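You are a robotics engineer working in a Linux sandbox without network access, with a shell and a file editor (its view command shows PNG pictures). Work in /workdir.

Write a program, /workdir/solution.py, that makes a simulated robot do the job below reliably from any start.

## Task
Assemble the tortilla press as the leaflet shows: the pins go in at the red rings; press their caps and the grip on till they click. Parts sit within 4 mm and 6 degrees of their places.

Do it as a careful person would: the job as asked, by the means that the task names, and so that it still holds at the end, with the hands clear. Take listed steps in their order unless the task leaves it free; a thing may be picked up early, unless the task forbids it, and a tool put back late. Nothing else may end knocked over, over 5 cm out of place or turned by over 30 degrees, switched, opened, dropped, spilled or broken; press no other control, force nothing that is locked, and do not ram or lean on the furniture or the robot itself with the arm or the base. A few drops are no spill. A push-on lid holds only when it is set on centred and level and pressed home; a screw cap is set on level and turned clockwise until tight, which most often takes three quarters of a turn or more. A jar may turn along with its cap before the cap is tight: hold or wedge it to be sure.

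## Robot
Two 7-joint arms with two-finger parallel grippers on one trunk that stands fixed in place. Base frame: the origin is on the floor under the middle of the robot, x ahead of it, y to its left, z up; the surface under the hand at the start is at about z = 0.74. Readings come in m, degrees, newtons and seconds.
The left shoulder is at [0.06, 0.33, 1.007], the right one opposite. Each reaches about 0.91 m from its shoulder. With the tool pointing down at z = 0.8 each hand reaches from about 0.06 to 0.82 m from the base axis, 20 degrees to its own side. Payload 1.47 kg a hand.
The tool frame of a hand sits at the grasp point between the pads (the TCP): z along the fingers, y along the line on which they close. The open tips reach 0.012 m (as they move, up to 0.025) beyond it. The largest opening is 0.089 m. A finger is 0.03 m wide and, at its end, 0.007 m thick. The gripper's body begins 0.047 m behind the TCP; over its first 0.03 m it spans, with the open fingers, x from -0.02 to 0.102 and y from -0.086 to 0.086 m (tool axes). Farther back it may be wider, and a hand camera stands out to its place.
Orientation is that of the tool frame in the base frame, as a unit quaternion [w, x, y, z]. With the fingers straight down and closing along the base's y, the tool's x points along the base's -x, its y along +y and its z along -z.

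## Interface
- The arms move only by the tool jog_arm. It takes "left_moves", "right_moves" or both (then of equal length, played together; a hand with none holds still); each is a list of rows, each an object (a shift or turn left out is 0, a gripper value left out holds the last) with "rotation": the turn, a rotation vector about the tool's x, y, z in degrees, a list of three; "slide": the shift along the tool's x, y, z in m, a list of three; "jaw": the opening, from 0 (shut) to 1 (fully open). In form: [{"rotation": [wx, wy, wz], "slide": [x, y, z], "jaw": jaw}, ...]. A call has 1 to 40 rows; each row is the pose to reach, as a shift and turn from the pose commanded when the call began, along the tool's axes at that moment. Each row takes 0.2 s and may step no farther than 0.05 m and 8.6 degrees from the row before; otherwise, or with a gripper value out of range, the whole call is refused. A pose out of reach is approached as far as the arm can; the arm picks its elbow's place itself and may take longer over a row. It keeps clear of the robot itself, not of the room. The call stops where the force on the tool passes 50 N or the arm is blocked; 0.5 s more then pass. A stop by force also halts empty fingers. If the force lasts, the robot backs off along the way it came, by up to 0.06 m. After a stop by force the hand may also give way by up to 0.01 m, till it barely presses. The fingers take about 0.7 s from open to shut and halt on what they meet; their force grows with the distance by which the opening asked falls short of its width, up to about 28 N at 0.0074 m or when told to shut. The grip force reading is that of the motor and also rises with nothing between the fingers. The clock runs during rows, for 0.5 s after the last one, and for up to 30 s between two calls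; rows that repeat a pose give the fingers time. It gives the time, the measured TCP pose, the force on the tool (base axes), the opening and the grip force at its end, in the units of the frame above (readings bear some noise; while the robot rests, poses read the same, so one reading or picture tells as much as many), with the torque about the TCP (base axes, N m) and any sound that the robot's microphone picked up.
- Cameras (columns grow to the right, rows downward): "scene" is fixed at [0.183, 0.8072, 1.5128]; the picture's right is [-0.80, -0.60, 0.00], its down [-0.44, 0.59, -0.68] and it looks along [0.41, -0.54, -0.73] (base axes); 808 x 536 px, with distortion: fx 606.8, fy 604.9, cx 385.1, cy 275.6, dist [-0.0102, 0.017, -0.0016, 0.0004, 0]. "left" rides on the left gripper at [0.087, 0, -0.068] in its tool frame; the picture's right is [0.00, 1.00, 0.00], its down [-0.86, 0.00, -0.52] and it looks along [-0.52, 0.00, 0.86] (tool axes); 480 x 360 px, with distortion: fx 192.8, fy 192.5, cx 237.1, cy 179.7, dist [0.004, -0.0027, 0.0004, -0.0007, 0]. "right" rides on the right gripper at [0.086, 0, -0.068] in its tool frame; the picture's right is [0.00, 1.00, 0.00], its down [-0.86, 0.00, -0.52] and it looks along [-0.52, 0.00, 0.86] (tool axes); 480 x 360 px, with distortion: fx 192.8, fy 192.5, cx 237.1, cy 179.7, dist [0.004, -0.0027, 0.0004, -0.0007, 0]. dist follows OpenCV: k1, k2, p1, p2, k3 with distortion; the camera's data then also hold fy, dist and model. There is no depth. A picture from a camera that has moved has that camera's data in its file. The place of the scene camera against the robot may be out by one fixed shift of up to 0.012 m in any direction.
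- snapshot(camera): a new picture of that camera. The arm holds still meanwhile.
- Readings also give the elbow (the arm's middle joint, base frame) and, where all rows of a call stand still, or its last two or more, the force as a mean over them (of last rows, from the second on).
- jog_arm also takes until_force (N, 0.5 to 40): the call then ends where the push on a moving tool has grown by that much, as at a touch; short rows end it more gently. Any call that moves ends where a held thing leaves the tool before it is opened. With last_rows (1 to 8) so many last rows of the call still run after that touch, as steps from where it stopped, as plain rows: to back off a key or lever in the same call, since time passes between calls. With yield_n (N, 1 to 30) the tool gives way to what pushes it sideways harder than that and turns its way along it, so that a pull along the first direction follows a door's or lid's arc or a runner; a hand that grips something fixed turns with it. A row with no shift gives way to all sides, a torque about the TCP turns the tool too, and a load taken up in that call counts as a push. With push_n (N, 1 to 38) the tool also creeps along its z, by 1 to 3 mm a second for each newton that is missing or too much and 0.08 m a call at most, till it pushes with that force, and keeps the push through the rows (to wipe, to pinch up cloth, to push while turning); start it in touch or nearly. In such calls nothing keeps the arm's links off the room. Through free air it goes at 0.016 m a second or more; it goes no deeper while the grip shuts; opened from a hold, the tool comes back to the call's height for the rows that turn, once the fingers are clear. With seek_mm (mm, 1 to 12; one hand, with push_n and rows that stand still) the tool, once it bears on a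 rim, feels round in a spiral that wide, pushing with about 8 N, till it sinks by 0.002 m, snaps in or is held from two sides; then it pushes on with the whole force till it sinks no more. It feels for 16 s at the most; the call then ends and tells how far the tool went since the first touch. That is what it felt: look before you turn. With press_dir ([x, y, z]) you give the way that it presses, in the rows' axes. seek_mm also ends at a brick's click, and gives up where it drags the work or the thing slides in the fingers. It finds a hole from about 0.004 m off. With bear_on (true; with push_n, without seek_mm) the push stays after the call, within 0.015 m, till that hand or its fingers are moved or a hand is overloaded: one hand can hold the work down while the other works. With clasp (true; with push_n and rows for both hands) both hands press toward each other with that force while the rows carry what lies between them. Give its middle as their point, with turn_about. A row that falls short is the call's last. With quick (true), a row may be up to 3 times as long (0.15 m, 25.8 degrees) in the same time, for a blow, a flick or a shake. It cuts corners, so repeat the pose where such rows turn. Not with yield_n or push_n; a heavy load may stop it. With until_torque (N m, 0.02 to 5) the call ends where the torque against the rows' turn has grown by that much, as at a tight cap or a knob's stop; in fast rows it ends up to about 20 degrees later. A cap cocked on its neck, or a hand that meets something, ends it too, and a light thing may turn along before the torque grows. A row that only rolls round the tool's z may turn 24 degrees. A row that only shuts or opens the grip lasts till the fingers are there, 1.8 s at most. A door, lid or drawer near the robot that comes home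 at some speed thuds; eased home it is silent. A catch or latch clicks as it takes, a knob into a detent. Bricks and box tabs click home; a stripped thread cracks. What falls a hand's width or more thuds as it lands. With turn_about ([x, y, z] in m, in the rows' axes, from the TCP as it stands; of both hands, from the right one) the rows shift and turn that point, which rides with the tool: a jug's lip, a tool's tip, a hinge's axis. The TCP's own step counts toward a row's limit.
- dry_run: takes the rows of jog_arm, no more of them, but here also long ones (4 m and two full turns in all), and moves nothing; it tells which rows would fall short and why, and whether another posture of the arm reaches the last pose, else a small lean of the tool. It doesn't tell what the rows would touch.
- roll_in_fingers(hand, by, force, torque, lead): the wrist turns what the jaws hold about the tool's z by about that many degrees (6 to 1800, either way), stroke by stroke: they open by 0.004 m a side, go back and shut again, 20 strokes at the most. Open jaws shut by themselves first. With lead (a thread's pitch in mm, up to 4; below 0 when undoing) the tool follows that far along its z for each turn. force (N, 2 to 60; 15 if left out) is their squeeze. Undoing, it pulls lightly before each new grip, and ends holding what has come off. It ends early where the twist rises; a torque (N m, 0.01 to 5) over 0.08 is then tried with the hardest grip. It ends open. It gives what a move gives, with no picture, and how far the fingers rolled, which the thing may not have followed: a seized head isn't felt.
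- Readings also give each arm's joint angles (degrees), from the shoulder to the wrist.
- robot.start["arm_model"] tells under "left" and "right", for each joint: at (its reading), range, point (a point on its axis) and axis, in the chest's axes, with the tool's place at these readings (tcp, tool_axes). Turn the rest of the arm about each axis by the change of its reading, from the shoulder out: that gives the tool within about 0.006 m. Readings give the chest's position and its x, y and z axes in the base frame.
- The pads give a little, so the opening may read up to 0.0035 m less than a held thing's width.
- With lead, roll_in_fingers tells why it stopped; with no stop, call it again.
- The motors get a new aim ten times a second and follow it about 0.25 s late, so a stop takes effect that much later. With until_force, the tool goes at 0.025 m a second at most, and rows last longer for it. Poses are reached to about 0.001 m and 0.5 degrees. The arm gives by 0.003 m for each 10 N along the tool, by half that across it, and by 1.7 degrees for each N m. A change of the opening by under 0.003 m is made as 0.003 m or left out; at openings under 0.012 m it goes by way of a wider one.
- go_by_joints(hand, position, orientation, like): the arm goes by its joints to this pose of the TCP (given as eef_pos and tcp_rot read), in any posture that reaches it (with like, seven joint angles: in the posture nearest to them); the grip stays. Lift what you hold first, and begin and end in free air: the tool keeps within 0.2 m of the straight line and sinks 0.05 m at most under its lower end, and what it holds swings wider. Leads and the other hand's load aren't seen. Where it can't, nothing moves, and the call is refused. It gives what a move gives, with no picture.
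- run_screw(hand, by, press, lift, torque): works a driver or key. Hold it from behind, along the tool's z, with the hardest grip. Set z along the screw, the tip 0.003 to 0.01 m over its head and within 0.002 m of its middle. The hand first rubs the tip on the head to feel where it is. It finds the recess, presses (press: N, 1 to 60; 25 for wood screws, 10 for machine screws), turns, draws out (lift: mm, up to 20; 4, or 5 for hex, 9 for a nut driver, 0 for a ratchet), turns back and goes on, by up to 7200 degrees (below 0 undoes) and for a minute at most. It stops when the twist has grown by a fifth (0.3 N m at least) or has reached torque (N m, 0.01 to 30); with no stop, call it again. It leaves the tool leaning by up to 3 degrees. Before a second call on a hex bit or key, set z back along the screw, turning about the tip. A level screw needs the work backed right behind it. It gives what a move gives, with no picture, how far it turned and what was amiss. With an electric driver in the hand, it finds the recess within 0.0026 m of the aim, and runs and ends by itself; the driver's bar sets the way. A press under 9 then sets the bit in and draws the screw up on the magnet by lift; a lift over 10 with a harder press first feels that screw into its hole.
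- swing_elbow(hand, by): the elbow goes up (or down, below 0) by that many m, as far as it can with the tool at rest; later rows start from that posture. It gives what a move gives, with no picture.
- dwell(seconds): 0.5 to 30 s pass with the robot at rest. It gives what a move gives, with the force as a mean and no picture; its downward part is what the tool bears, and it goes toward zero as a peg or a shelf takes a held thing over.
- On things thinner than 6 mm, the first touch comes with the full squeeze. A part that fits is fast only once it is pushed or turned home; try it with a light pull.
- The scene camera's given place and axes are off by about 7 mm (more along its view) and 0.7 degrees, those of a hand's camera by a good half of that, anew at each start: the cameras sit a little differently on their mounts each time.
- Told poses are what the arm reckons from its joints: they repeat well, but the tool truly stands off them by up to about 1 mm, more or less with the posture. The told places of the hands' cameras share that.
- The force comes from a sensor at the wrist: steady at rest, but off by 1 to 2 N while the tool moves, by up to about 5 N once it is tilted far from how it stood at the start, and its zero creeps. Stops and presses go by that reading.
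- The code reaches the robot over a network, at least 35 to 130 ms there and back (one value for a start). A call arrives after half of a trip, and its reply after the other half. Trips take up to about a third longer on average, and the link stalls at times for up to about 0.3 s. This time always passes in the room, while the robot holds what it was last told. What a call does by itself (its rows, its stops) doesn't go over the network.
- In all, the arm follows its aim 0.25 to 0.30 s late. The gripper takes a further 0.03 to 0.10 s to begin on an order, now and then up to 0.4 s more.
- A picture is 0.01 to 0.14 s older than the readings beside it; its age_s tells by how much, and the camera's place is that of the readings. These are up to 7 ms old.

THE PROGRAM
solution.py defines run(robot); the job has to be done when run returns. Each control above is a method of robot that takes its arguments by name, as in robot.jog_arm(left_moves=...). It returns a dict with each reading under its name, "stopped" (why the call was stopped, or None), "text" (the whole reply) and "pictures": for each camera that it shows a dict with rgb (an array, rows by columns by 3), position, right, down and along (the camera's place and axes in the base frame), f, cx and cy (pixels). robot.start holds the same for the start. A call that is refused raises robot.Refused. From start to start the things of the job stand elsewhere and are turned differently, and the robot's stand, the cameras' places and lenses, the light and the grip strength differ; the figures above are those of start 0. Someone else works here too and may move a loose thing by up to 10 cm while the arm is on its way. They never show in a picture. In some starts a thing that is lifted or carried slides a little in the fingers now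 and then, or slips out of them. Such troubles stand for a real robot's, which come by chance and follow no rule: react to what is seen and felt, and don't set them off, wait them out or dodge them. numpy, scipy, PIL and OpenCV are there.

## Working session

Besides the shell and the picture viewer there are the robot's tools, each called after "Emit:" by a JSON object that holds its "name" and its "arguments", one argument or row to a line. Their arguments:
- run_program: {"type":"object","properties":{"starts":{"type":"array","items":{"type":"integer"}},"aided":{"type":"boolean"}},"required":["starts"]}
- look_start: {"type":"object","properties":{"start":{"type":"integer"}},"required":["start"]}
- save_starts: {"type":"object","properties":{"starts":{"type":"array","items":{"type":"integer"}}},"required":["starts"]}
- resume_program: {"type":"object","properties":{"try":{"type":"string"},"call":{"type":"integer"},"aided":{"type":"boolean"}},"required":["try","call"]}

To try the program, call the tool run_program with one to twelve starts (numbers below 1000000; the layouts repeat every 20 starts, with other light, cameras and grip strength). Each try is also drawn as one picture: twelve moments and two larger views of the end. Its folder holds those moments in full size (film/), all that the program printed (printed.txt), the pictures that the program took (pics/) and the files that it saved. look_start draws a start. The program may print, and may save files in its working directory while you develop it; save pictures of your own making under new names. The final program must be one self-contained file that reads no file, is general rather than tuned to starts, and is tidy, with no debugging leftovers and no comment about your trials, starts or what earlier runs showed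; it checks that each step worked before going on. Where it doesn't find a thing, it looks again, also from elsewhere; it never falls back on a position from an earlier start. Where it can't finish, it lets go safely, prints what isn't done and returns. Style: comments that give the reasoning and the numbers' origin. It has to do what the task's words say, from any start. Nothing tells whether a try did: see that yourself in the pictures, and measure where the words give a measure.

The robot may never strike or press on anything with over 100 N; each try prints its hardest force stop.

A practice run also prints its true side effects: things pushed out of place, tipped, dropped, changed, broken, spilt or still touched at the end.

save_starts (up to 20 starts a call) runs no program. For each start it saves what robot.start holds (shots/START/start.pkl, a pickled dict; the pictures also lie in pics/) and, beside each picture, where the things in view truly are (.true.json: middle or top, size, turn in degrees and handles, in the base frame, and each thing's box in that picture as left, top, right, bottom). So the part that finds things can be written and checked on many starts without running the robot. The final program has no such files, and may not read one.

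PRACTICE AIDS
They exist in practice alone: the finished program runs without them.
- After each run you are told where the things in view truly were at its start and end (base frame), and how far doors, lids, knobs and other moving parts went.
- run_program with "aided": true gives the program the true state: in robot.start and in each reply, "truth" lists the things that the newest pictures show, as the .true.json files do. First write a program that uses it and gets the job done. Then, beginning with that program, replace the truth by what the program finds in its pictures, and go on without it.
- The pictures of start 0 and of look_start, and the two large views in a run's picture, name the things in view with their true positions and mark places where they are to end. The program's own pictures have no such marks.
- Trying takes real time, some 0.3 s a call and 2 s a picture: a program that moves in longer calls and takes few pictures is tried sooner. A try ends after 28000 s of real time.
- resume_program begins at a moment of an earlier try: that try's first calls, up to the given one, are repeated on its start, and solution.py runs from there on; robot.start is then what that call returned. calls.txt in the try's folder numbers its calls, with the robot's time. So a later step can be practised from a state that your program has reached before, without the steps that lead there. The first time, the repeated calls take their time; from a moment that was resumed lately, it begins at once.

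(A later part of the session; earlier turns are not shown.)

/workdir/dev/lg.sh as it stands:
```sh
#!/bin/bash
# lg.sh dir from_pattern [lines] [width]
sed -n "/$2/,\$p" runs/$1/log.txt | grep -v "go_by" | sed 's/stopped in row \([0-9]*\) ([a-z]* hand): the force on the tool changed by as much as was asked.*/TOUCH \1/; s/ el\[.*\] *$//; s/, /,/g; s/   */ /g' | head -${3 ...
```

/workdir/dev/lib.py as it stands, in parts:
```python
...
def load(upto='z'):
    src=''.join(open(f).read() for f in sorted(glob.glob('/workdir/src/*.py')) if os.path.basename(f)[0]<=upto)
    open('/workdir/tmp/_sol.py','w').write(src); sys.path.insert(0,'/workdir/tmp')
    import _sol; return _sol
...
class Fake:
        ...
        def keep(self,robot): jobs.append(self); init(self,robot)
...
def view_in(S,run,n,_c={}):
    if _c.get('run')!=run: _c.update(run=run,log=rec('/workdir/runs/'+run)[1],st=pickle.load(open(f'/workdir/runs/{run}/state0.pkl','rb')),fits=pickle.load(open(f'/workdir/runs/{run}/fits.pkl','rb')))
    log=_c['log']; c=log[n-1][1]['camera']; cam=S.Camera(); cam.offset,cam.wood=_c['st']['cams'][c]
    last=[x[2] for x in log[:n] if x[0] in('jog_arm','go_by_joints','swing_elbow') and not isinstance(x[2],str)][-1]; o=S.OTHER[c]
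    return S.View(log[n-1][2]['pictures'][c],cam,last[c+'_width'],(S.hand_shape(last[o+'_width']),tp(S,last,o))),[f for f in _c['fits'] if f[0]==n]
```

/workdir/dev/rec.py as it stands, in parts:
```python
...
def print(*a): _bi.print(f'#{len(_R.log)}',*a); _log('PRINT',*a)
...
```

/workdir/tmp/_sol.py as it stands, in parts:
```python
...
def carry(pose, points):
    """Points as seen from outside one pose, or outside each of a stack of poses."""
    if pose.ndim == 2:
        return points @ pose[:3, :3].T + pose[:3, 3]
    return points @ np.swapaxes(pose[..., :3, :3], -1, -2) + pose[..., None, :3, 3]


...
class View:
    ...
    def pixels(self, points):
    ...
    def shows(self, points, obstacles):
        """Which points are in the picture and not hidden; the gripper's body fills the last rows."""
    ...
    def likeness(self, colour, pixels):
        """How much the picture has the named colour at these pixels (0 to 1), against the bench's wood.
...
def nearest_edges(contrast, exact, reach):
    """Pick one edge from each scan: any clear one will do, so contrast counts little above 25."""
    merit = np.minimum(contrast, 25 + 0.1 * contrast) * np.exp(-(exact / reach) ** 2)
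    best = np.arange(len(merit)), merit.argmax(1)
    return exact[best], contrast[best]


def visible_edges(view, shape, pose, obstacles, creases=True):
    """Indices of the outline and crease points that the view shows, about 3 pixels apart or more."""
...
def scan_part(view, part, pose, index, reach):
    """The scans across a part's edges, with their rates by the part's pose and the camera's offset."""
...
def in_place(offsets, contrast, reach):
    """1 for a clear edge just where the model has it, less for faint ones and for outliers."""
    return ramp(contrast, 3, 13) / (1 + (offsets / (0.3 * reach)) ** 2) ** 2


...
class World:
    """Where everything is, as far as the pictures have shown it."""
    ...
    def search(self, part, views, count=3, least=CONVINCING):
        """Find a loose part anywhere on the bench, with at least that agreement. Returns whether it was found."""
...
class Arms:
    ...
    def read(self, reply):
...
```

View /workdir/tmp/b.png

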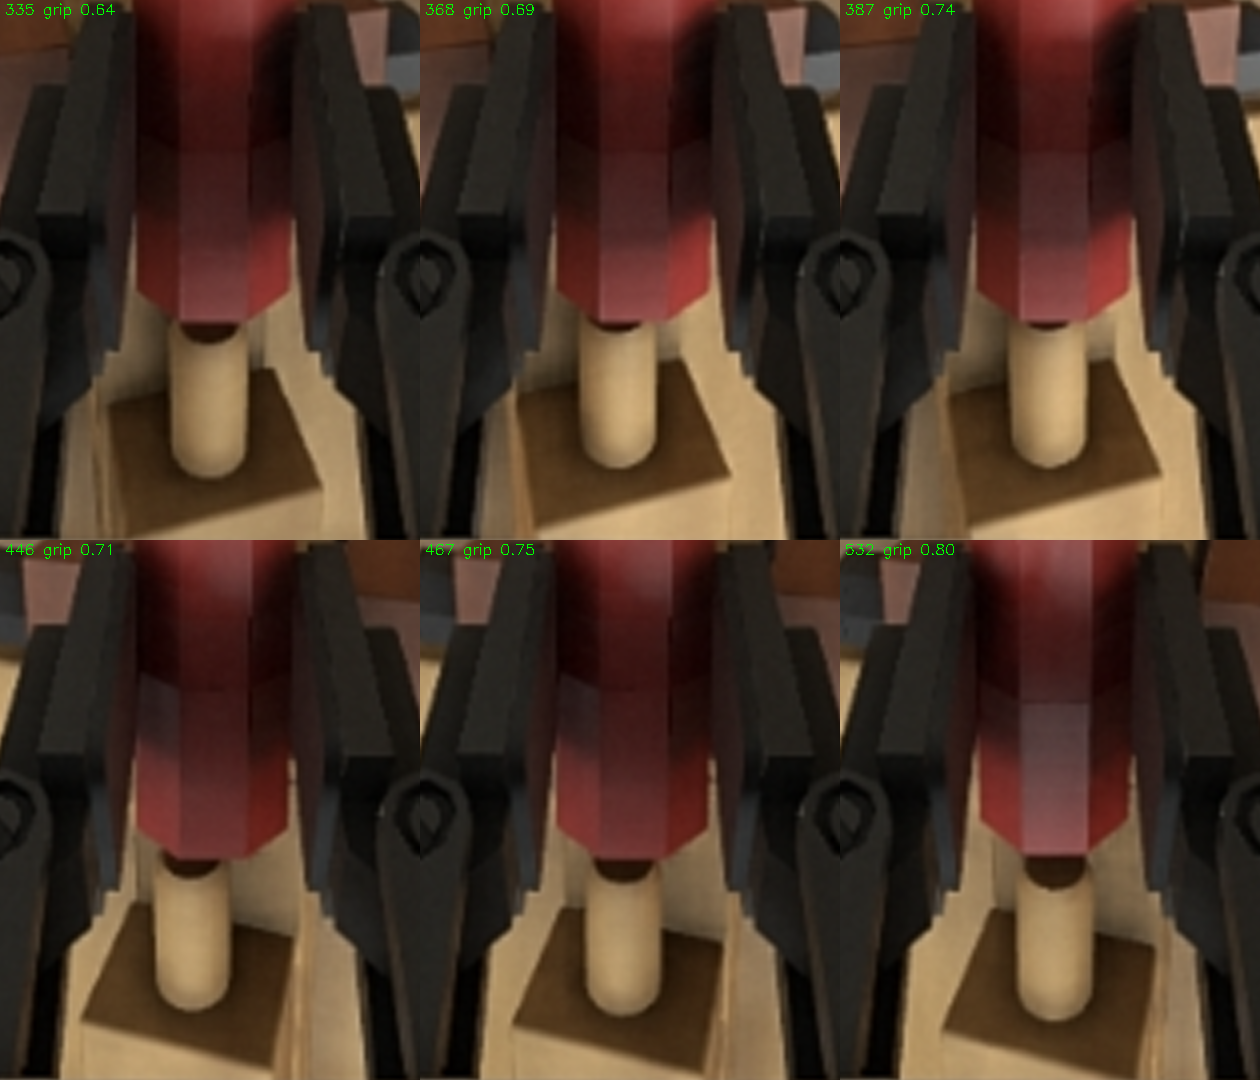

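View /workdir/tmp/a.png

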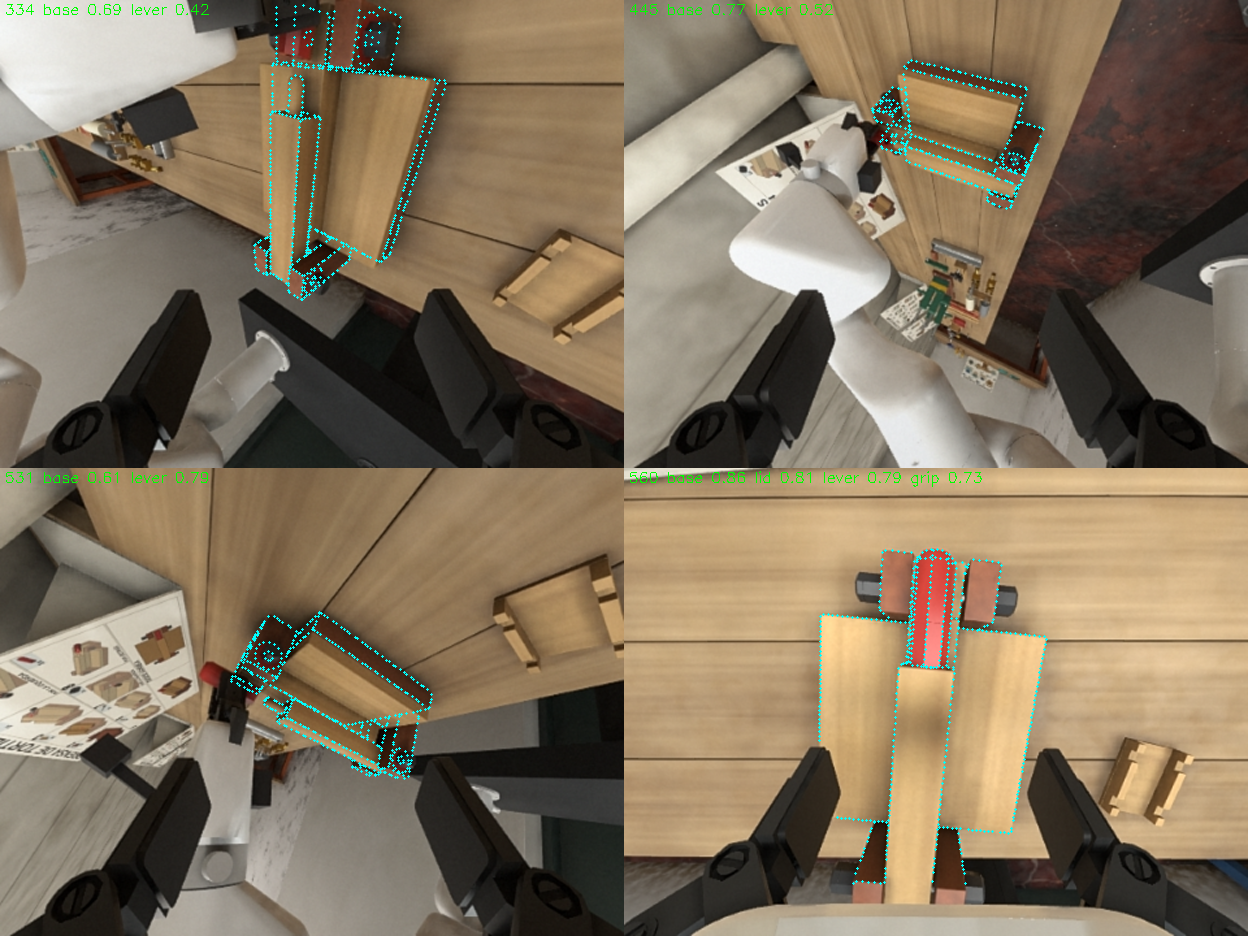

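```bash
cd /workdir && cat > dev/t22.py <<'EOF'
import sys,glob,re
for d in sorted(glob.glob('runs/%s*'%sys.argv[1])):
    out=[]; 
    for l in open(d+'/log.txt'):
        s=l.strip()
        if s.startswith('STEP'): out.append('\n   '+s[5:].replace("'s",'').replace(' ','')[:11].ljust(11))
        elif s.startswith('line_up'): v=eval(s[8:]); out.append('(%.1f,%.1f)'%(np_h(v),v[2]) if 0 else '(%.1f,%.1f,%.1f)'%tuple(v))
        elif s.startswith('short'): out.append(s[6:])
        elif s.startswith(('PRESS','GUIDE','FINISH','LOCATE','STOCK','LAY')): out.append(s[:3])
        elif s.startswith('EXAMINE'): out.append('E')
        elif s.startswith('DONE'): out.append(re.sub(' +',' ',s[s.index('['):]))
        elif s.startswith('PRINT') and ':' in s: out.append('!'+s.split(':')[1][:22]+'!')
    txt=' '.join(out).split('\n')
    print(d[-7:]+'\n'+'\n'.join(t for t in txt if re.search(sys.argv[2],t)))
EOF
python dev/t22.py 011 'pin' | cut -c1-200
```

```text
start40
   lidpin      GUI (-2.2,0.1,-0.4) 88.0 63.5 29.2 24.3 E FIN E [1. 0.4 0.3] 
   lidpincap   PRE (-1.2,0.5,-0.1) 0.1 E [-1.6 1. 0.5] 
   leverpin    GUI (0.3,-0.2,0.4) 88.8 64.0 27.7 1.9 E [0.4 0.8 0.3] 
   leverpincap PRE (-0.7,0.7,0.0) 0.2 E [-1.5 0.5 0.4] 
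start41
   lidpin      LOC ! the pin was not where! ! the pin has moved! STO ! the fingers missed th! ! the pin has moved! ! there is no way to ta! STO LOC ! the pin was not where! LAY GUI (0.8,-0.1,0.6) 87.3
   lidpincap   PRE (0.3,-0.1,0.5) -0.1 E [-1.7 1.2 0.5] 
   leverpin    LAY LOC ! the pin was not where! LAY LOC ! the pin was not where! STO LAY GUI (0.2,0.1,-0.3) 95.4 (-0.1,-0.1,0.3) 87.2 64.0 27.9 -0.1 E [2.1 1.5 0.2] 
   leverpincap PRE (-1.0,0.5,0.7) -0.8 E [-1.5 0.7 0.1] 
start42
   lidpin      GUI (-0.3,-0.1,0.4) 96.3 (-0.4,-0.0,0.3) 98.8 (-0.1,0.0,0.1) 95.2 (-0.5,-0.0,0.4) 87.9 64.6 27.6 1.2 E [1.2 0.8 0.4] 
   lidpincap   LAY PRE (-0.0,0.0,0.0) -0.1 E [-1.5 1.1 0.2] 
   leverpin    GUI (0.3,-0.1,0.7) 87.8 64.4 27.7 0.8 E [0.8 0.6 0.2] 
   leverpincap LAY PRE (-1.3,-0.1,-0.2) -0.2 E [-1.3 0.2 0.5] 
start43
   lidpin      GUI (0.3,0.2,0.3) 87.4 63.7 31.8 31.0 E FIN E [1. 0.8 0.3] 
   lidpincap   LAY PRE (-0.7,-0.2,0.5) -0.8 E [-1.8 0.2 0.5] 
   leverpin    LOC ! the pin was not where! LOC ! the pin was not where! STO GUI (0.8,0.0,-0.1) 87.6 63.4 28.1 0.2 E [1.5 0.8 0.3] 
   leverpincap LAY PRE (-0.3,-0.4,0.2) -0.7 E [-1.2 0.9 0.2] 
start44
   lidpin      GUI (-0.6,0.2,0.9) 95.6 (-0.7,-0.1,-0.0) 88.8 63.8 29.0 26.3 E FIN E [0.5 0.9 0.1] 
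   lidpincap   LAY PRE (0.9,0.3,0.1) 0.5 E [-1.6 0.2 0.5] 
   leverpin    GUI (-0.4,-0.1,0.7) 88.7 63.6 28.3 0.5 E [0.4 0.6 0.3] 
   leverpincap PRE (2.1,0.3,0.3) -0.1 E [-1.7 0.8 0.4] 
start45
   lidpin      GUI (-2.4,-0.2,-1.8) 87.8 64.4 29.8 26.0 E FIN E [0.7 0.4 0.3] 
   lidpincap   PRE (-0.3,0.2,0.8) 0.4 E [-1.6 0.6 0.5] 
   leverpin    LOC ! the pin was not where! GUI (-0.5,0.7,0.4) 87.4 63.4 26.9 -0.6 E [2.1 0.9 0.4] 
   leverpincap PRE (0.7,-0.5,0.9) -0.4 E [-1.5 0.2 0.5] 
start46
   lidpin      GUI (-1.1,0.2,0.9) 87.9 63.0 30.5 26.3 E FIN E [1. 0.8 0.5] 
   lidpincap   LAY PRE (-0.3,0.0,0.5) 0.6 E [-1.4 0.3 0.2] 
   leverpin    GUI (0.1,-0.0,1.0) 88.1 64.2 27.9 0.7 E [0.1 0.8 0.5] 
   leverpincap PRE (0.7,0.2,-0.5) 0.1 E [-1.5 0.5 0.3] 
start47
   lidpin      GUI (-0.9,0.1,0.4) 88.5 63.7 28.3 27.5 E FIN E [0.5 1.3 0.4] 
   lidpincap   LAY PRE (-0.4,0.1,0.7) -0.5 E [-2.1 0.8 0.3] 
   leverpin    GUI (0.3,-0.0,0.7) 88.4 64.2 28.0 0.1 E [1.2 0.6 0.4] 
   leverpincap LAY PRE (0.9,0.0,0.4) 0.4 E [-1.7 0.4 0.3] 
start48
   lidpin      GUI (0.1,1.1,-0.2) 87.6 64.3 27.2 23.2 E FIN E [1.1 0.7 0.3] 
   lidpincap   PRE (0.0,0.0,0.0) 0.4 E [-1.7 0.7 0.3] 
   leverpin    LAY GUI (-0.1,1.0,0.4) 87.9 64.2 28.2 -0.3 E FIN E [1. 1.1 0.4] 
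   leverpincap PRE (-0.0,-0.0,0.0) 5.3 E [-1.2 0.5 0.3] 
start49
   lidpin      GUI (-0.2,-0.2,-0.2) 88.3 63.6 28.5 21.0 E FIN E [0.2 0.3 0.1] 
   lidpincap   LAY PRE (-1.0,0.2,0.4) 0.6 E [-1.7 1. 0.1] 
   leverpin    GUI (0.5,-0.0,0.6) 97.3 (0.4,0.1,0.7) 87.8 64.1 28.3 0.0 E [0.9 1.1 0.2] 
   leverpincap PRE (-0.7,-0.0,0.8) 0.1 E [-1.6 0.4 0.4] 
start50
   lidpin      GUI (-0.2,0.0,1.3) 93.9 (-0.1,0.2,1.6) 94.2 (-0.1,0.1,1.5) 92.4 63.9 27.3 -0.4 E FIN E [0.2 0.9 0.2] 
   lidpincap   LAY PRE (-2.0,0.0,-0.4) 0.0 E [-2. 0.2 0.6] 
   leverpin    GUI (1.1,0.1,0.6) 87.8 64.3 28.3 -0.9 E FIN E [0.5 1. 0.3] 
   leverpincap LAY PRE (-0.2,-0.3,0.1) 0.4 E [-1.8 1.2 0.6] 
start51
   lidpin      GUI (-1.6,-0.2,0.3) 88.3 63.8 28.2 27.4 E FIN E [0.3 0.6 0.5] 
   lidpincap   PRE (-0.6,-0.1,0.6) -0.9 E [-1.8 1. 0.4] 
   leverpin    GUI (0.5,0.1,0.8) 88.4 63.6 28.4 -0.3 E [0.3 1. 0.9] 
   leverpincap PRE (0.7,0.1,0.7) -0.5 E [-1.4 0.8 0.3] 
```

```bash
cd /workdir && f() { dev/lg.sh $1 "$2" $3 150 | awk '/ fit /{n++; if(n>2) next} !/ fit /{n=0} {print}' | grep -v "^ # [0-9]* t[0-9]* jog [LR]" ; }; f 011_start41 "STEP lever's pin$" 230 | head -75; echo .....45; f 011_start45 "STEP lever's pin$" 60 | head -24; echo ....48;  f 011_start48 "STEP lever$" 40| head -22; echo ....50;  f 011_start50 "STEP lid$" 30 | head -16
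```

```text
STEP lever's pin
 PLAN pin right [451.2,-227.2,780.3] -109/0 -> [430.6,-98.9,771.9] -120/3 stage
 PICK pin
 # 275 t698 jog 10.0 R [451.7,-227.3,825.1] -109/0 w29.7 F[-0.02,0.09,-0.31] 
 # 276 snap right
 fit pin 0.49 [-1.0,-0.5,0.0] [-0.0,-0.0,0.0]
 fit pin 0.49 [6.0,-0.4,0.3] [0.0,0.0,-0.6]
 # 277 t704 jog 10.0 R [451.2,-228.7,780.1] -109/0 w29.7 F[0.06,0.07,-0.17] 
 LAY_DOWN pin
 # 279 t712 jog 10.0 R [451.1,-229.0,906.7] -109/0 w21.2 F[-0.14,0.06,-0.99] 
 # 282 t719 jog 10.0 R [430.0,-99.7,801.6] -120/4 w21.2 F[0.0,0.17,-0.91] 
 # 283 snap right
 fit pin 0.59 [-1.1,-0.1,-0.8] [-0.0,0.3,-0.0]
 # 284 t722 jog 4.0 R [431.2,-98.6,772.5] -120/4 w21.2 F[-0.06,0.2,-0.95] 
 # 286 t726 jog 10.0 R [432.5,-96.0,817.4] -120/4 w26.5 F[0.01,0.22,-0.33] 
 PLAN pin left [422.1,-113.7,770.3] 60/12 -> [678.0,163.4,848.6] -100/21 final
 PICK pin
 # 287 t731 jog 10.0 R [432.7,-95.5,900.6] -120/4 w26.5 F[0.02,0.18,-0.3] 
 # 293 t747 jog 10.0 L [417.7,-121.7,814.9] 60/12 w29.7 F[0.11,-0.1,0.13] 
 # 294 snap left
 fit pin 0.22 [2.5,-0.3,0.1] [0.0,0.0,-0.6]
 fit pin 0.06 [6.7,6.2,0.0] [-0.0,0.0,-0.3]
 LOCATE pin
 # 295 t754 jog 10.0 L [417.8,-121.2,902.4] 60/12 w29.7 F[0.24,-0.18,0.11] 
 # 298 snap left
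 fit pin 0.50 [1.9,-0.5,0.1] [-0.1,0.0,1.7]
 fit pin 0.50 [-1.5,0.4,-0.1] [-0.1,0.0,1.7]
PRINT lever's pin: the pin was not where it had been
 PLAN pin left [432.0,-97.5,771.9] -118/3 -> [431.1,-99.4,771.9] -150/3 stage
 PICK pin
 # 301 t771 jog 10.0 L [433.0,-95.6,816.9] -118/4 w30.4 F[0.21,-0.1,0.26] 
 # 302 snap left
 fit pin 0.42 [0.0,-0.4,-0.0] [0.1,-0.0,-1.5]
 fit pin 0.19 [-4.4,-2.2,-0.0] [-0.0,-0.0,1.7]
 # 303 t776 jog 10.0 L [433.1,-98.2,772.2] -120/3 w30.4 F[0.3,-0.12,0.21] 
 LAY_DOWN pin
 # 305 t784 jog 10.0 L [432.2,-97.9,907.3] -120/3 w21.2 F[0.06,-0.14,-0.36] 
 # 308 t792 jog 10.0 L [431.5,-99.9,802.4] -150/3 w21.2 F[0.17,-0.24,-0.34] 
 # 309 snap left
 fit pin 0.30 [-1.0,-0.0,-0.2] [0.0,4.1,0.0]
 fit pin 0.27 [-1.5,0.0,-0.8] [0.0,3.0,0.0]
 # 310 t795 jog 4.0 L [430.5,-99.9,773.1] -150/1 w21.2 F[0.25,-0.24,-0.46] 
 # 312 t799 jog 10.0 L [430.4,-99.8,818.5] -150/1 w26.5 F[0.16,-0.02,0.22] 
 PLAN pin left [416.3,-107.9,770.3] 30/12 -> [678.0,163.4,848.6] -100/21 final
 PICK pin
 # 313 t803 jog 10.0 L [430.6,-100.2,899.2] -150/1 w26.5 F[0.2,-0.25,0.27] 
 # 317 t817 jog 10.0 L [407.9,-111.6,814.1] 30/12 w29.7 F[0.31,-0.08,0.22] 
 # 318 snap left
 fit pin 0.36 [1.0,0.9,-0.0] [0.1,0.0,-1.6]
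 fit pin 0.02 [0.2,0.0,0.0] [0.0,0.0,-0.0]
 LOCATE pin
 # 319 t824 jog 10.0 L [407.7,-112.2,902.6] 30/12 w29.7 F[0.2,-0.02,0.11] 
 # 322 snap left
 fit pin 0.54 [0.7,0.3,0.0] [0.1,0.0,-1.1]
 fit pin 0.53 [0.7,0.2,0.0] [0.2,0.0,-3.1]
PRINT lever's pin: the pin was not where it had been
 # 325 t836 jog 10.0 L [619.3,410.6,964.7] 73/0 w88.8 F[0.27,-0.16,0.28] 
 # 326 snap left
 # 329 snap left
 # 332 snap left
 # 338 snap right
 # 341 snap right
 # 344 snap right
 STOCK
 PLAN pin left [431.0,-98.2,772.0] -151/3 -> [431.2,-100.0,771.9] -180/3 stage
 PICK pin
 # 350 t887 jog 10.0 L [433.4,-96.8,816.6] -151/3 w29.7 F[0.16,-0.2,0.22] 
 # 351 snap left
 fit pin 0.43 [-0.4,-0.6,-0.0] [-0.1,-0.0,1.1]
 fit pin 0.44 [3.9,1.2,0.2] [0.1,0.0,-1.6]
 # 352 t893 jog 10.0 L [431.2,-99.7,772.1] -150/4 w29.7 F[0.24,-0.32,0.47] 
 LAY_DOWN pin
 # 354 t901 jog 10.0 L [430.8,-99.8,907.1] -150/4 w21.2 F[0.06,-0.19,-0.42] 
 # 357 t909 jog 10.0 L [430.5,-99.8,802.2] 180/4 w21.2 F[0.32,-0.36,-0.38] 
 # 358 snap left
.....45
STEP lever's pin
 PLAN pin right [547.3,-57.4,776.7] 85/15 -> [482.4,197.4,847.0] 96/15 final
 PICK pin
 # 202 t498 jog 10.0 R [546.1,-69.0,820.2] 85/15 w29.7 F[0.0,-0.25,0.17] 
 # 203 snap right
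 fit pin 0.40 [0.8,0.5,-0.1] [-0.0,-0.0,-0.5]
 fit pin 0.11 [5.5,-0.9,0.3] [-0.1,0.0,1.3]
 LOCATE pin
 # 204 t504 jog 10.0 R [546.4,-69.5,902.7] 85/15 w29.7 F[-0.22,-0.35,0.13] 
 # 207 snap right
 fit pin 0.59 [0.6,0.5,-0.0] [0.0,0.0,-0.4]
PRINT lever's pin: the pin was not where it had been
 PLAN pin right [546.2,-62.9,770.9] -95/45 -> [483.0,191.2,841.3] -84/45 final
 PICK pin
 # 211 t522 jog 10.0 R [542.3,-93.8,802.8] -95/45 w30.4 F[1.1,-0.21,0.54] 
 # 212 snap right
 fit pin 0.40 [0.4,0.2,-0.0] [-0.0,-0.0,-0.2]
 fit pin 0.20 [-0.5,-1.5,-0.0] [-0.1,-0.0,0.8]
 # 213 t528 jog 10.0 R [545.9,-62.7,770.3] -95/45 w30.4 F[1.26,-0.11,0.4] 
 # 215 t535 jog 10.0 R [545.9,-63.6,903.3] -95/45 w21.2 F[1.17,-0.2,-0.3] 
 # 218 t541 jog 10.0 R [494.8,68.8,841.1] -85/45 w21.2 F[1.14,-0.37,-0.46] 
 # 221 snap left
 fit base 0.71 [0.1,1.2,-0.1] [-0.1,-0.2,0.0]
 sight [122.6,1.8,0.3]
....48
STEP lever
 FIND_FRONT lever
 # 154 t375 jog 10.0 R [518.6,14.6,887.4] -180/0 w88.8 F[0.61,-0.01,-0.01] 
 # 157 t380 jog 10.0 R [560.3,3.0,880.6] 150/20 w88.8 F[0.13,1.03,0.17] 
 # 158 snap right
 fit lever 0.56 [-0.1,-0.0,-0.2] [-0.0,-0.0,-0.0]
 fit lever 0.49 [0.1,-0.0,-0.2] [-0.0,0.0,0.0]
 signs 0.56 0.46
 PLAN lever left [610.8,-51.1,771.3] 176/15 -> [521.1,154.8,848.8] 91/15 final
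 PICK lever
 # 159 t382 jog 10.0 R [560.7,2.9,895.6] 150/20 w88.8 F[0.15,1.01,0.28] 
 # 162 t388 jog 10.0 R [400.3,-520.2,1000.3] -130/0 w88.8 F[0.55,0.07,-0.02] 
 # 166 t400 jog 10.0 L [598.9,-51.2,815.0] 176/15 w44.5 F[0.48,0.07,0.34] 
 # 167 snap left
 fit lever 0.10 [3.6,8.2,-0.2] [0.0,0.0,0.4]
 fit lever 0.43 [0.1,-0.9,-0.3] [-0.0,-0.0,-1.4]
PRINT lever: the lever has moved
 FIND_FRONT lever
 # 168 t407 jog 10.0 L [599.4,-50.4,901.4] 176/15 w44.5 F[0.81,-0.12,0.26] 
 # 171 snap left
 fit lever 0.56 [0.2,-0.5,-0.2] [-0.0,0.0,0.0]
 fit lever 0.66 [-0.2,0.5,-0.2] [0.0,-0.0,0.0]
....50
STEP lid
 PLAN lid left [624.1,416.3,785.5] 40/0 -> [620.3,137.8,816.6] 179/0 final
 PICK lid
 # 31 t81 jog 10.0 L [624.5,415.9,830.9] 40/0 w44.0 F[0.18,-0.27,-0.56] 
 # 32 snap left
 fit lid 0.07 [-2.7,-5.9,-0.0] [-0.0,-0.0,4.0]
 fit lid 0.24 [0.2,7.3,-0.8] [0.1,-0.0,178.2]
PRINT lid: the lid has moved
 PLAN lid left [548.4,386.8,785.5] 44/0 -> [620.3,137.8,816.6] 179/0 final
 PICK lid
 # 33 t86 jog 10.0 L [624.3,416.2,899.0] 40/0 w44.0 F[0.04,-0.35,-0.07] 
 # 36 t92 jog 10.0 L [548.3,386.8,830.8] 44/0 w44.0 F[0.05,-0.25,-0.08] 
 # 37 snap left
 fit lid 0.74 [0.5,-0.2,-0.2] [0.0,0.0,-0.0]
 # 38 t95 jog 10.0 L [547.5,388.0,785.4] 44/0 w44.0 F[0.2,-0.28,-0.1] 
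 # 40 t103 jog 10.0 L [548.5,387.8,921.4] 44/0 w36.0 F[0.02,-0.19,-4.8] 
```

```bash
cd /workdir && python dev/show.py runs/011_start41 2.2 4 294@170,30,310,340 302@170,30,310,340 318@170,30,310,340 351@170,30,310,340 294@170,30,310,340r 302@170,30,310,340r 318@170,30,310,340r 351@170,30,310,340r; cp tmp/a.png tmp/b.png; python dev/show.py runs/011_start45 2.2 4 203@170,30,310,340 212@170,30,310,340 203@170,30,310,340r 212@170,30,310,340r
```

```text
(no output)
```

View /workdir/tmp/b.png

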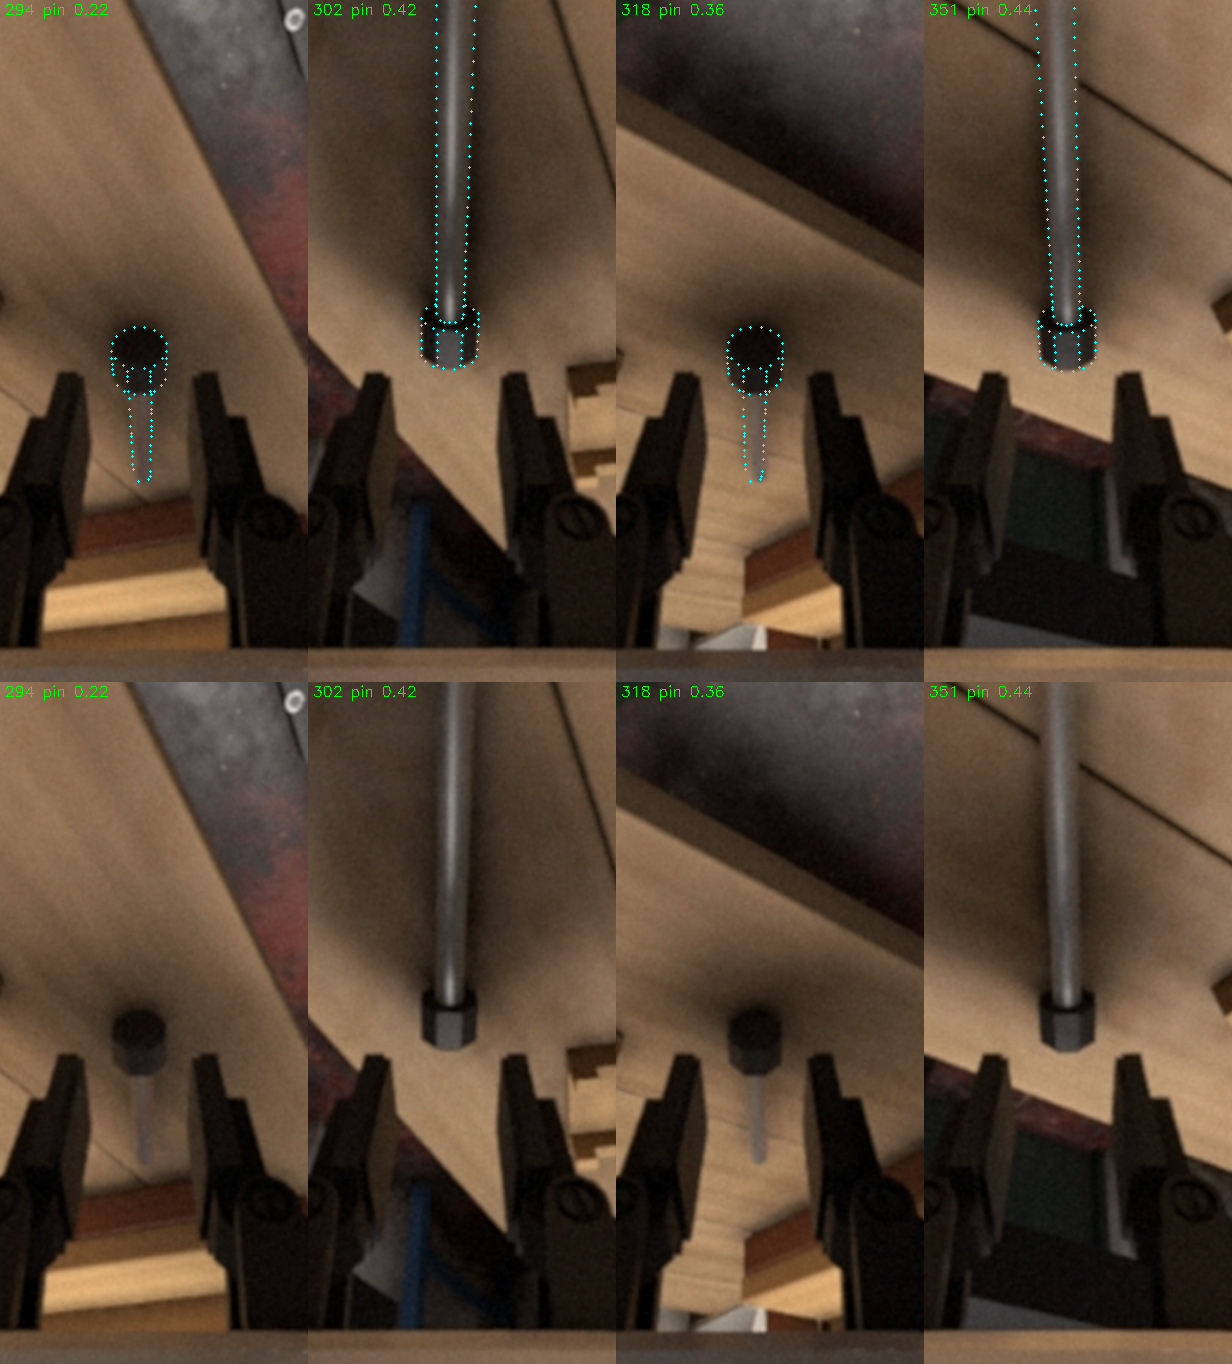

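View /workdir/tmp/a.png

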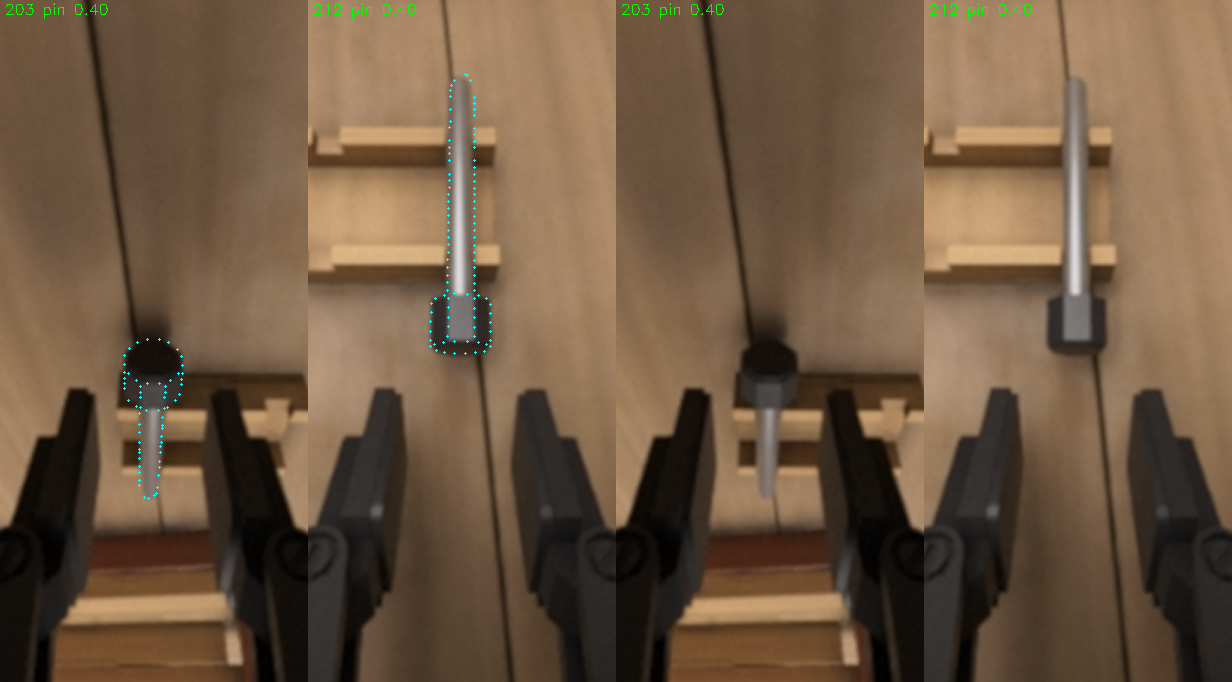

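```bash
cd /workdir && cat > dev/t23.py <<'EOF'
import sys; sys.path.insert(0,'dev')
from lib import *
S=load('h'); from collections import defaultdict
w=S.World(); P={p.name:p for p in w.parts}; res=defaultdict(list); keep=[]
for d in sorted(glob.glob('runs/01[01]*')):
    run=d[5:]; lines=open(d+'/log.txt').read().split('\n'); want=None
    if run.startswith('010'): continue
    for l in lines:
        s=l.strip()
        if s.startswith('PICK'): want=s.split()[1]
        elif want and ' snap ' in l:
            n=int(l.split()[1]); v,f=view_in(S,run,n); f=[x for x in f if x[3]==want]
            if f and f[0][6][1,3]<0.62:
                res[want].append(f[0][4]); keep.append((run,n,want,f[0][5],f[0][6],f[0][4],dict(image=v.image.astype(np.float16),told=v.told)))
                if want=='pin':
                    p=P[want]; pose=f[0][5]; idx=S.visible_edges(v,p.shape,pose,[],creases=False); scans,rates,_=S.scan_part(v,p,pose,idx,3); off,con=S.nearest_edges(*scans,3); h=S.in_place(off,con,3); st=p.kind.steel[idx]
                    ins=S.carry(pose,p.kind.inside); ins=ins[v.shows(ins,[])]; col=v.likeness('grey',v.pixels(ins)[None]).mean()
                    print(run[-2:],n,'%.2f head %.2f n%d |off| %.2f shaft %.2f n%d con %.0f |off| %.2f col %.2f'%(f[0][4],h[~st].mean(),(~st).sum(),np.median(np.abs(off[~st])),h[st].mean(),st.sum(),np.median(con[st]),np.median(np.abs(off[st])),col))
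            want=None
for k,v in res.items(): print(k,np.round(sorted(v),2).tolist())
EOF
python dev/t23.py
```

```text
40 58 0.72 head 0.82 n24 |off| 0.12 shaft 0.68 n26 con 24 |off| 0.41 col 0.96
40 199 0.68 head 0.79 n24 |off| 0.14 shaft 0.58 n26 con 21 |off| 0.42 col 0.90
41 131 0.39 head 0.82 n21 |off| 0.09 shaft 0.27 n72 con 16 |off| 1.17 col 1.00
41 139 0.56 head 0.80 n24 |off| 0.15 shaft 0.58 n67 con 23 |off| 0.40 col 0.98
41 157 0.50 head 0.83 n24 |off| 0.19 shaft 0.24 n26 con 11 |off| 1.25 col 0.89
41 276 0.49 head 0.86 n23 |off| 0.13 shaft 0.49 n73 con 16 |off| 0.50 col 1.00
41 294 0.22 head 0.85 n24 |off| 0.19 shaft 0.19 n26 con 7 |off| 0.59 col 0.36
41 302 0.42 head 0.70 n23 |off| 0.41 shaft 0.49 n73 con 13 |off| 0.46 col 0.98
41 318 0.36 head 0.77 n24 |off| 0.22 shaft 0.19 n26 con 10 |off| 1.44 col 0.51
41 351 0.43 head 0.65 n23 |off| 0.33 shaft 0.45 n73 con 13 |off| 0.51 col 0.96
41 367 0.52 head 0.85 n24 |off| 0.12 shaft 0.28 n26 con 11 |off| 1.07 col 0.83
42 62 0.66 head 0.71 n24 |off| 0.14 shaft 0.63 n26 con 29 |off| 0.46 col 0.90
42 215 0.63 head 0.68 n24 |off| 0.18 shaft 0.63 n26 con 18 |off| 0.37 col 0.80
43 61 0.56 head 0.76 n24 |off| 0.18 shaft 0.41 n26 con 22 |off| 0.96 col 0.91
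43 271 0.60 head 0.73 n24 |off| 0.18 shaft 0.50 n25 con 21 |off| 0.52 col 0.81
44 60 0.69 head 0.78 n24 |off| 0.22 shaft 0.63 n25 con 21 |off| 0.30 col 0.89
44 214 0.68 head 0.82 n24 |off| 0.14 shaft 0.56 n25 con 19 |off| 0.54 col 0.86
45 70 0.70 head 0.75 n24 |off| 0.18 shaft 0.65 n25 con 22 |off| 0.37 col 0.95
45 203 0.40 head 0.40 n24 |off| 0.54 shaft 0.41 n26 con 17 |off| 0.66 col 0.84
45 212 0.40 head 0.68 n24 |off| 0.25 shaft 0.29 n58 con 18 |off| 1.02 col 0.89
46 60 0.56 head 0.73 n24 |off| 0.21 shaft 0.49 n28 con 21 |off| 0.68 col 0.94
46 210 0.59 head 0.80 n24 |off| 0.19 shaft 0.45 n26 con 19 |off| 0.93 col 0.92
47 106 0.57 head 0.75 n24 |off| 0.18 shaft 0.46 n27 con 20 |off| 0.70 col 0.96
47 275 0.55 head 0.65 n24 |off| 0.27 shaft 0.50 n27 con 20 |off| 0.57 col 0.95
48 60 0.60 head 0.64 n24 |off| 0.25 shaft 0.60 n25 con 20 |off| 0.43 col 0.95
48 204 0.55 head 0.71 n26 |off| 0.20 shaft 0.47 n44 con 19 |off| 0.63 col 0.95
48 219 0.61 head 0.94 n23 |off| 0.08 shaft 0.36 n25 con 14 |off| 0.88 col 0.95
49 61 0.59 head 0.74 n24 |off| 0.19 shaft 0.49 n26 con 20 |off| 0.66 col 0.96
49 209 0.54 head 0.68 n24 |off| 0.17 shaft 0.47 n27 con 20 |off| 0.55 col 0.95
50 67 0.42 head 0.52 n24 |off| 0.31 shaft 0.35 n27 con 18 |off| 0.94 col 0.93
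50 234 0.54 head 0.63 n24 |off| 0.27 shaft 0.44 n27 con 17 |off| 0.63 col 0.92
51 58 0.59 head 0.74 n24 |off| 0.19 shaft 0.52 n28 con 23 |off| 0.71 col 0.96
51 200 0.61 head 0.72 n24 |off| 0.20 shaft 0.54 n26 con 23 |off| 0.58 col 0.95
lid [0.07, 0.62, 0.65, 0.67, 0.68, 0.69, 0.7, 0.71, 0.72, 0.73, 0.73, 0.74, 0.74, 0.74, 0.83]
pin [0.22, 0.36, 0.39, 0.4, 0.4, 0.42, 0.42, 0.43, 0.49, 0.5, 0.52, 0.54, 0.54, 0.55, 0.55, 0.56, 0.56, 0.56, 0.57, 0.59, 0.59, 0.59, 0.6, 0.6, 0.61, 0.61, 0.63, 0.66, 0.68, 0.68, 0.69, 0.7, 0.72]
cap [0.56, 0.57, 0.67, 0.71, 0.74, 0.74, 0.76, 0.77, 0.78, 0.78, 0.81, 0.81, 0.82, 0.82, 0.82, 0.83, 0.83, 0.83, 0.84, 0.84, 0.85, 0.85, 0.87, 0.89, 0.89, 0.89, 0.9, 0.91, 0.91, 0.92, 0.92, 0.93, 0.93, 0.94, 0.94]
lever [0.1, 0.59, 0.62, 0.66, 0.69, 0.69, 0.73, 0.75, 0.76, 0.77, 0.78, 0.78, 0.8]
grip [0.54, 0.72, 0.73, 0.74, 0.75, 0.76, 0.77, 0.79, 0.8, 0.84, 0.87, 0.87, 0.88, 0.89, 0.89, 0.89, 0.9, 0.91, 0.92]
base [0.76]
```

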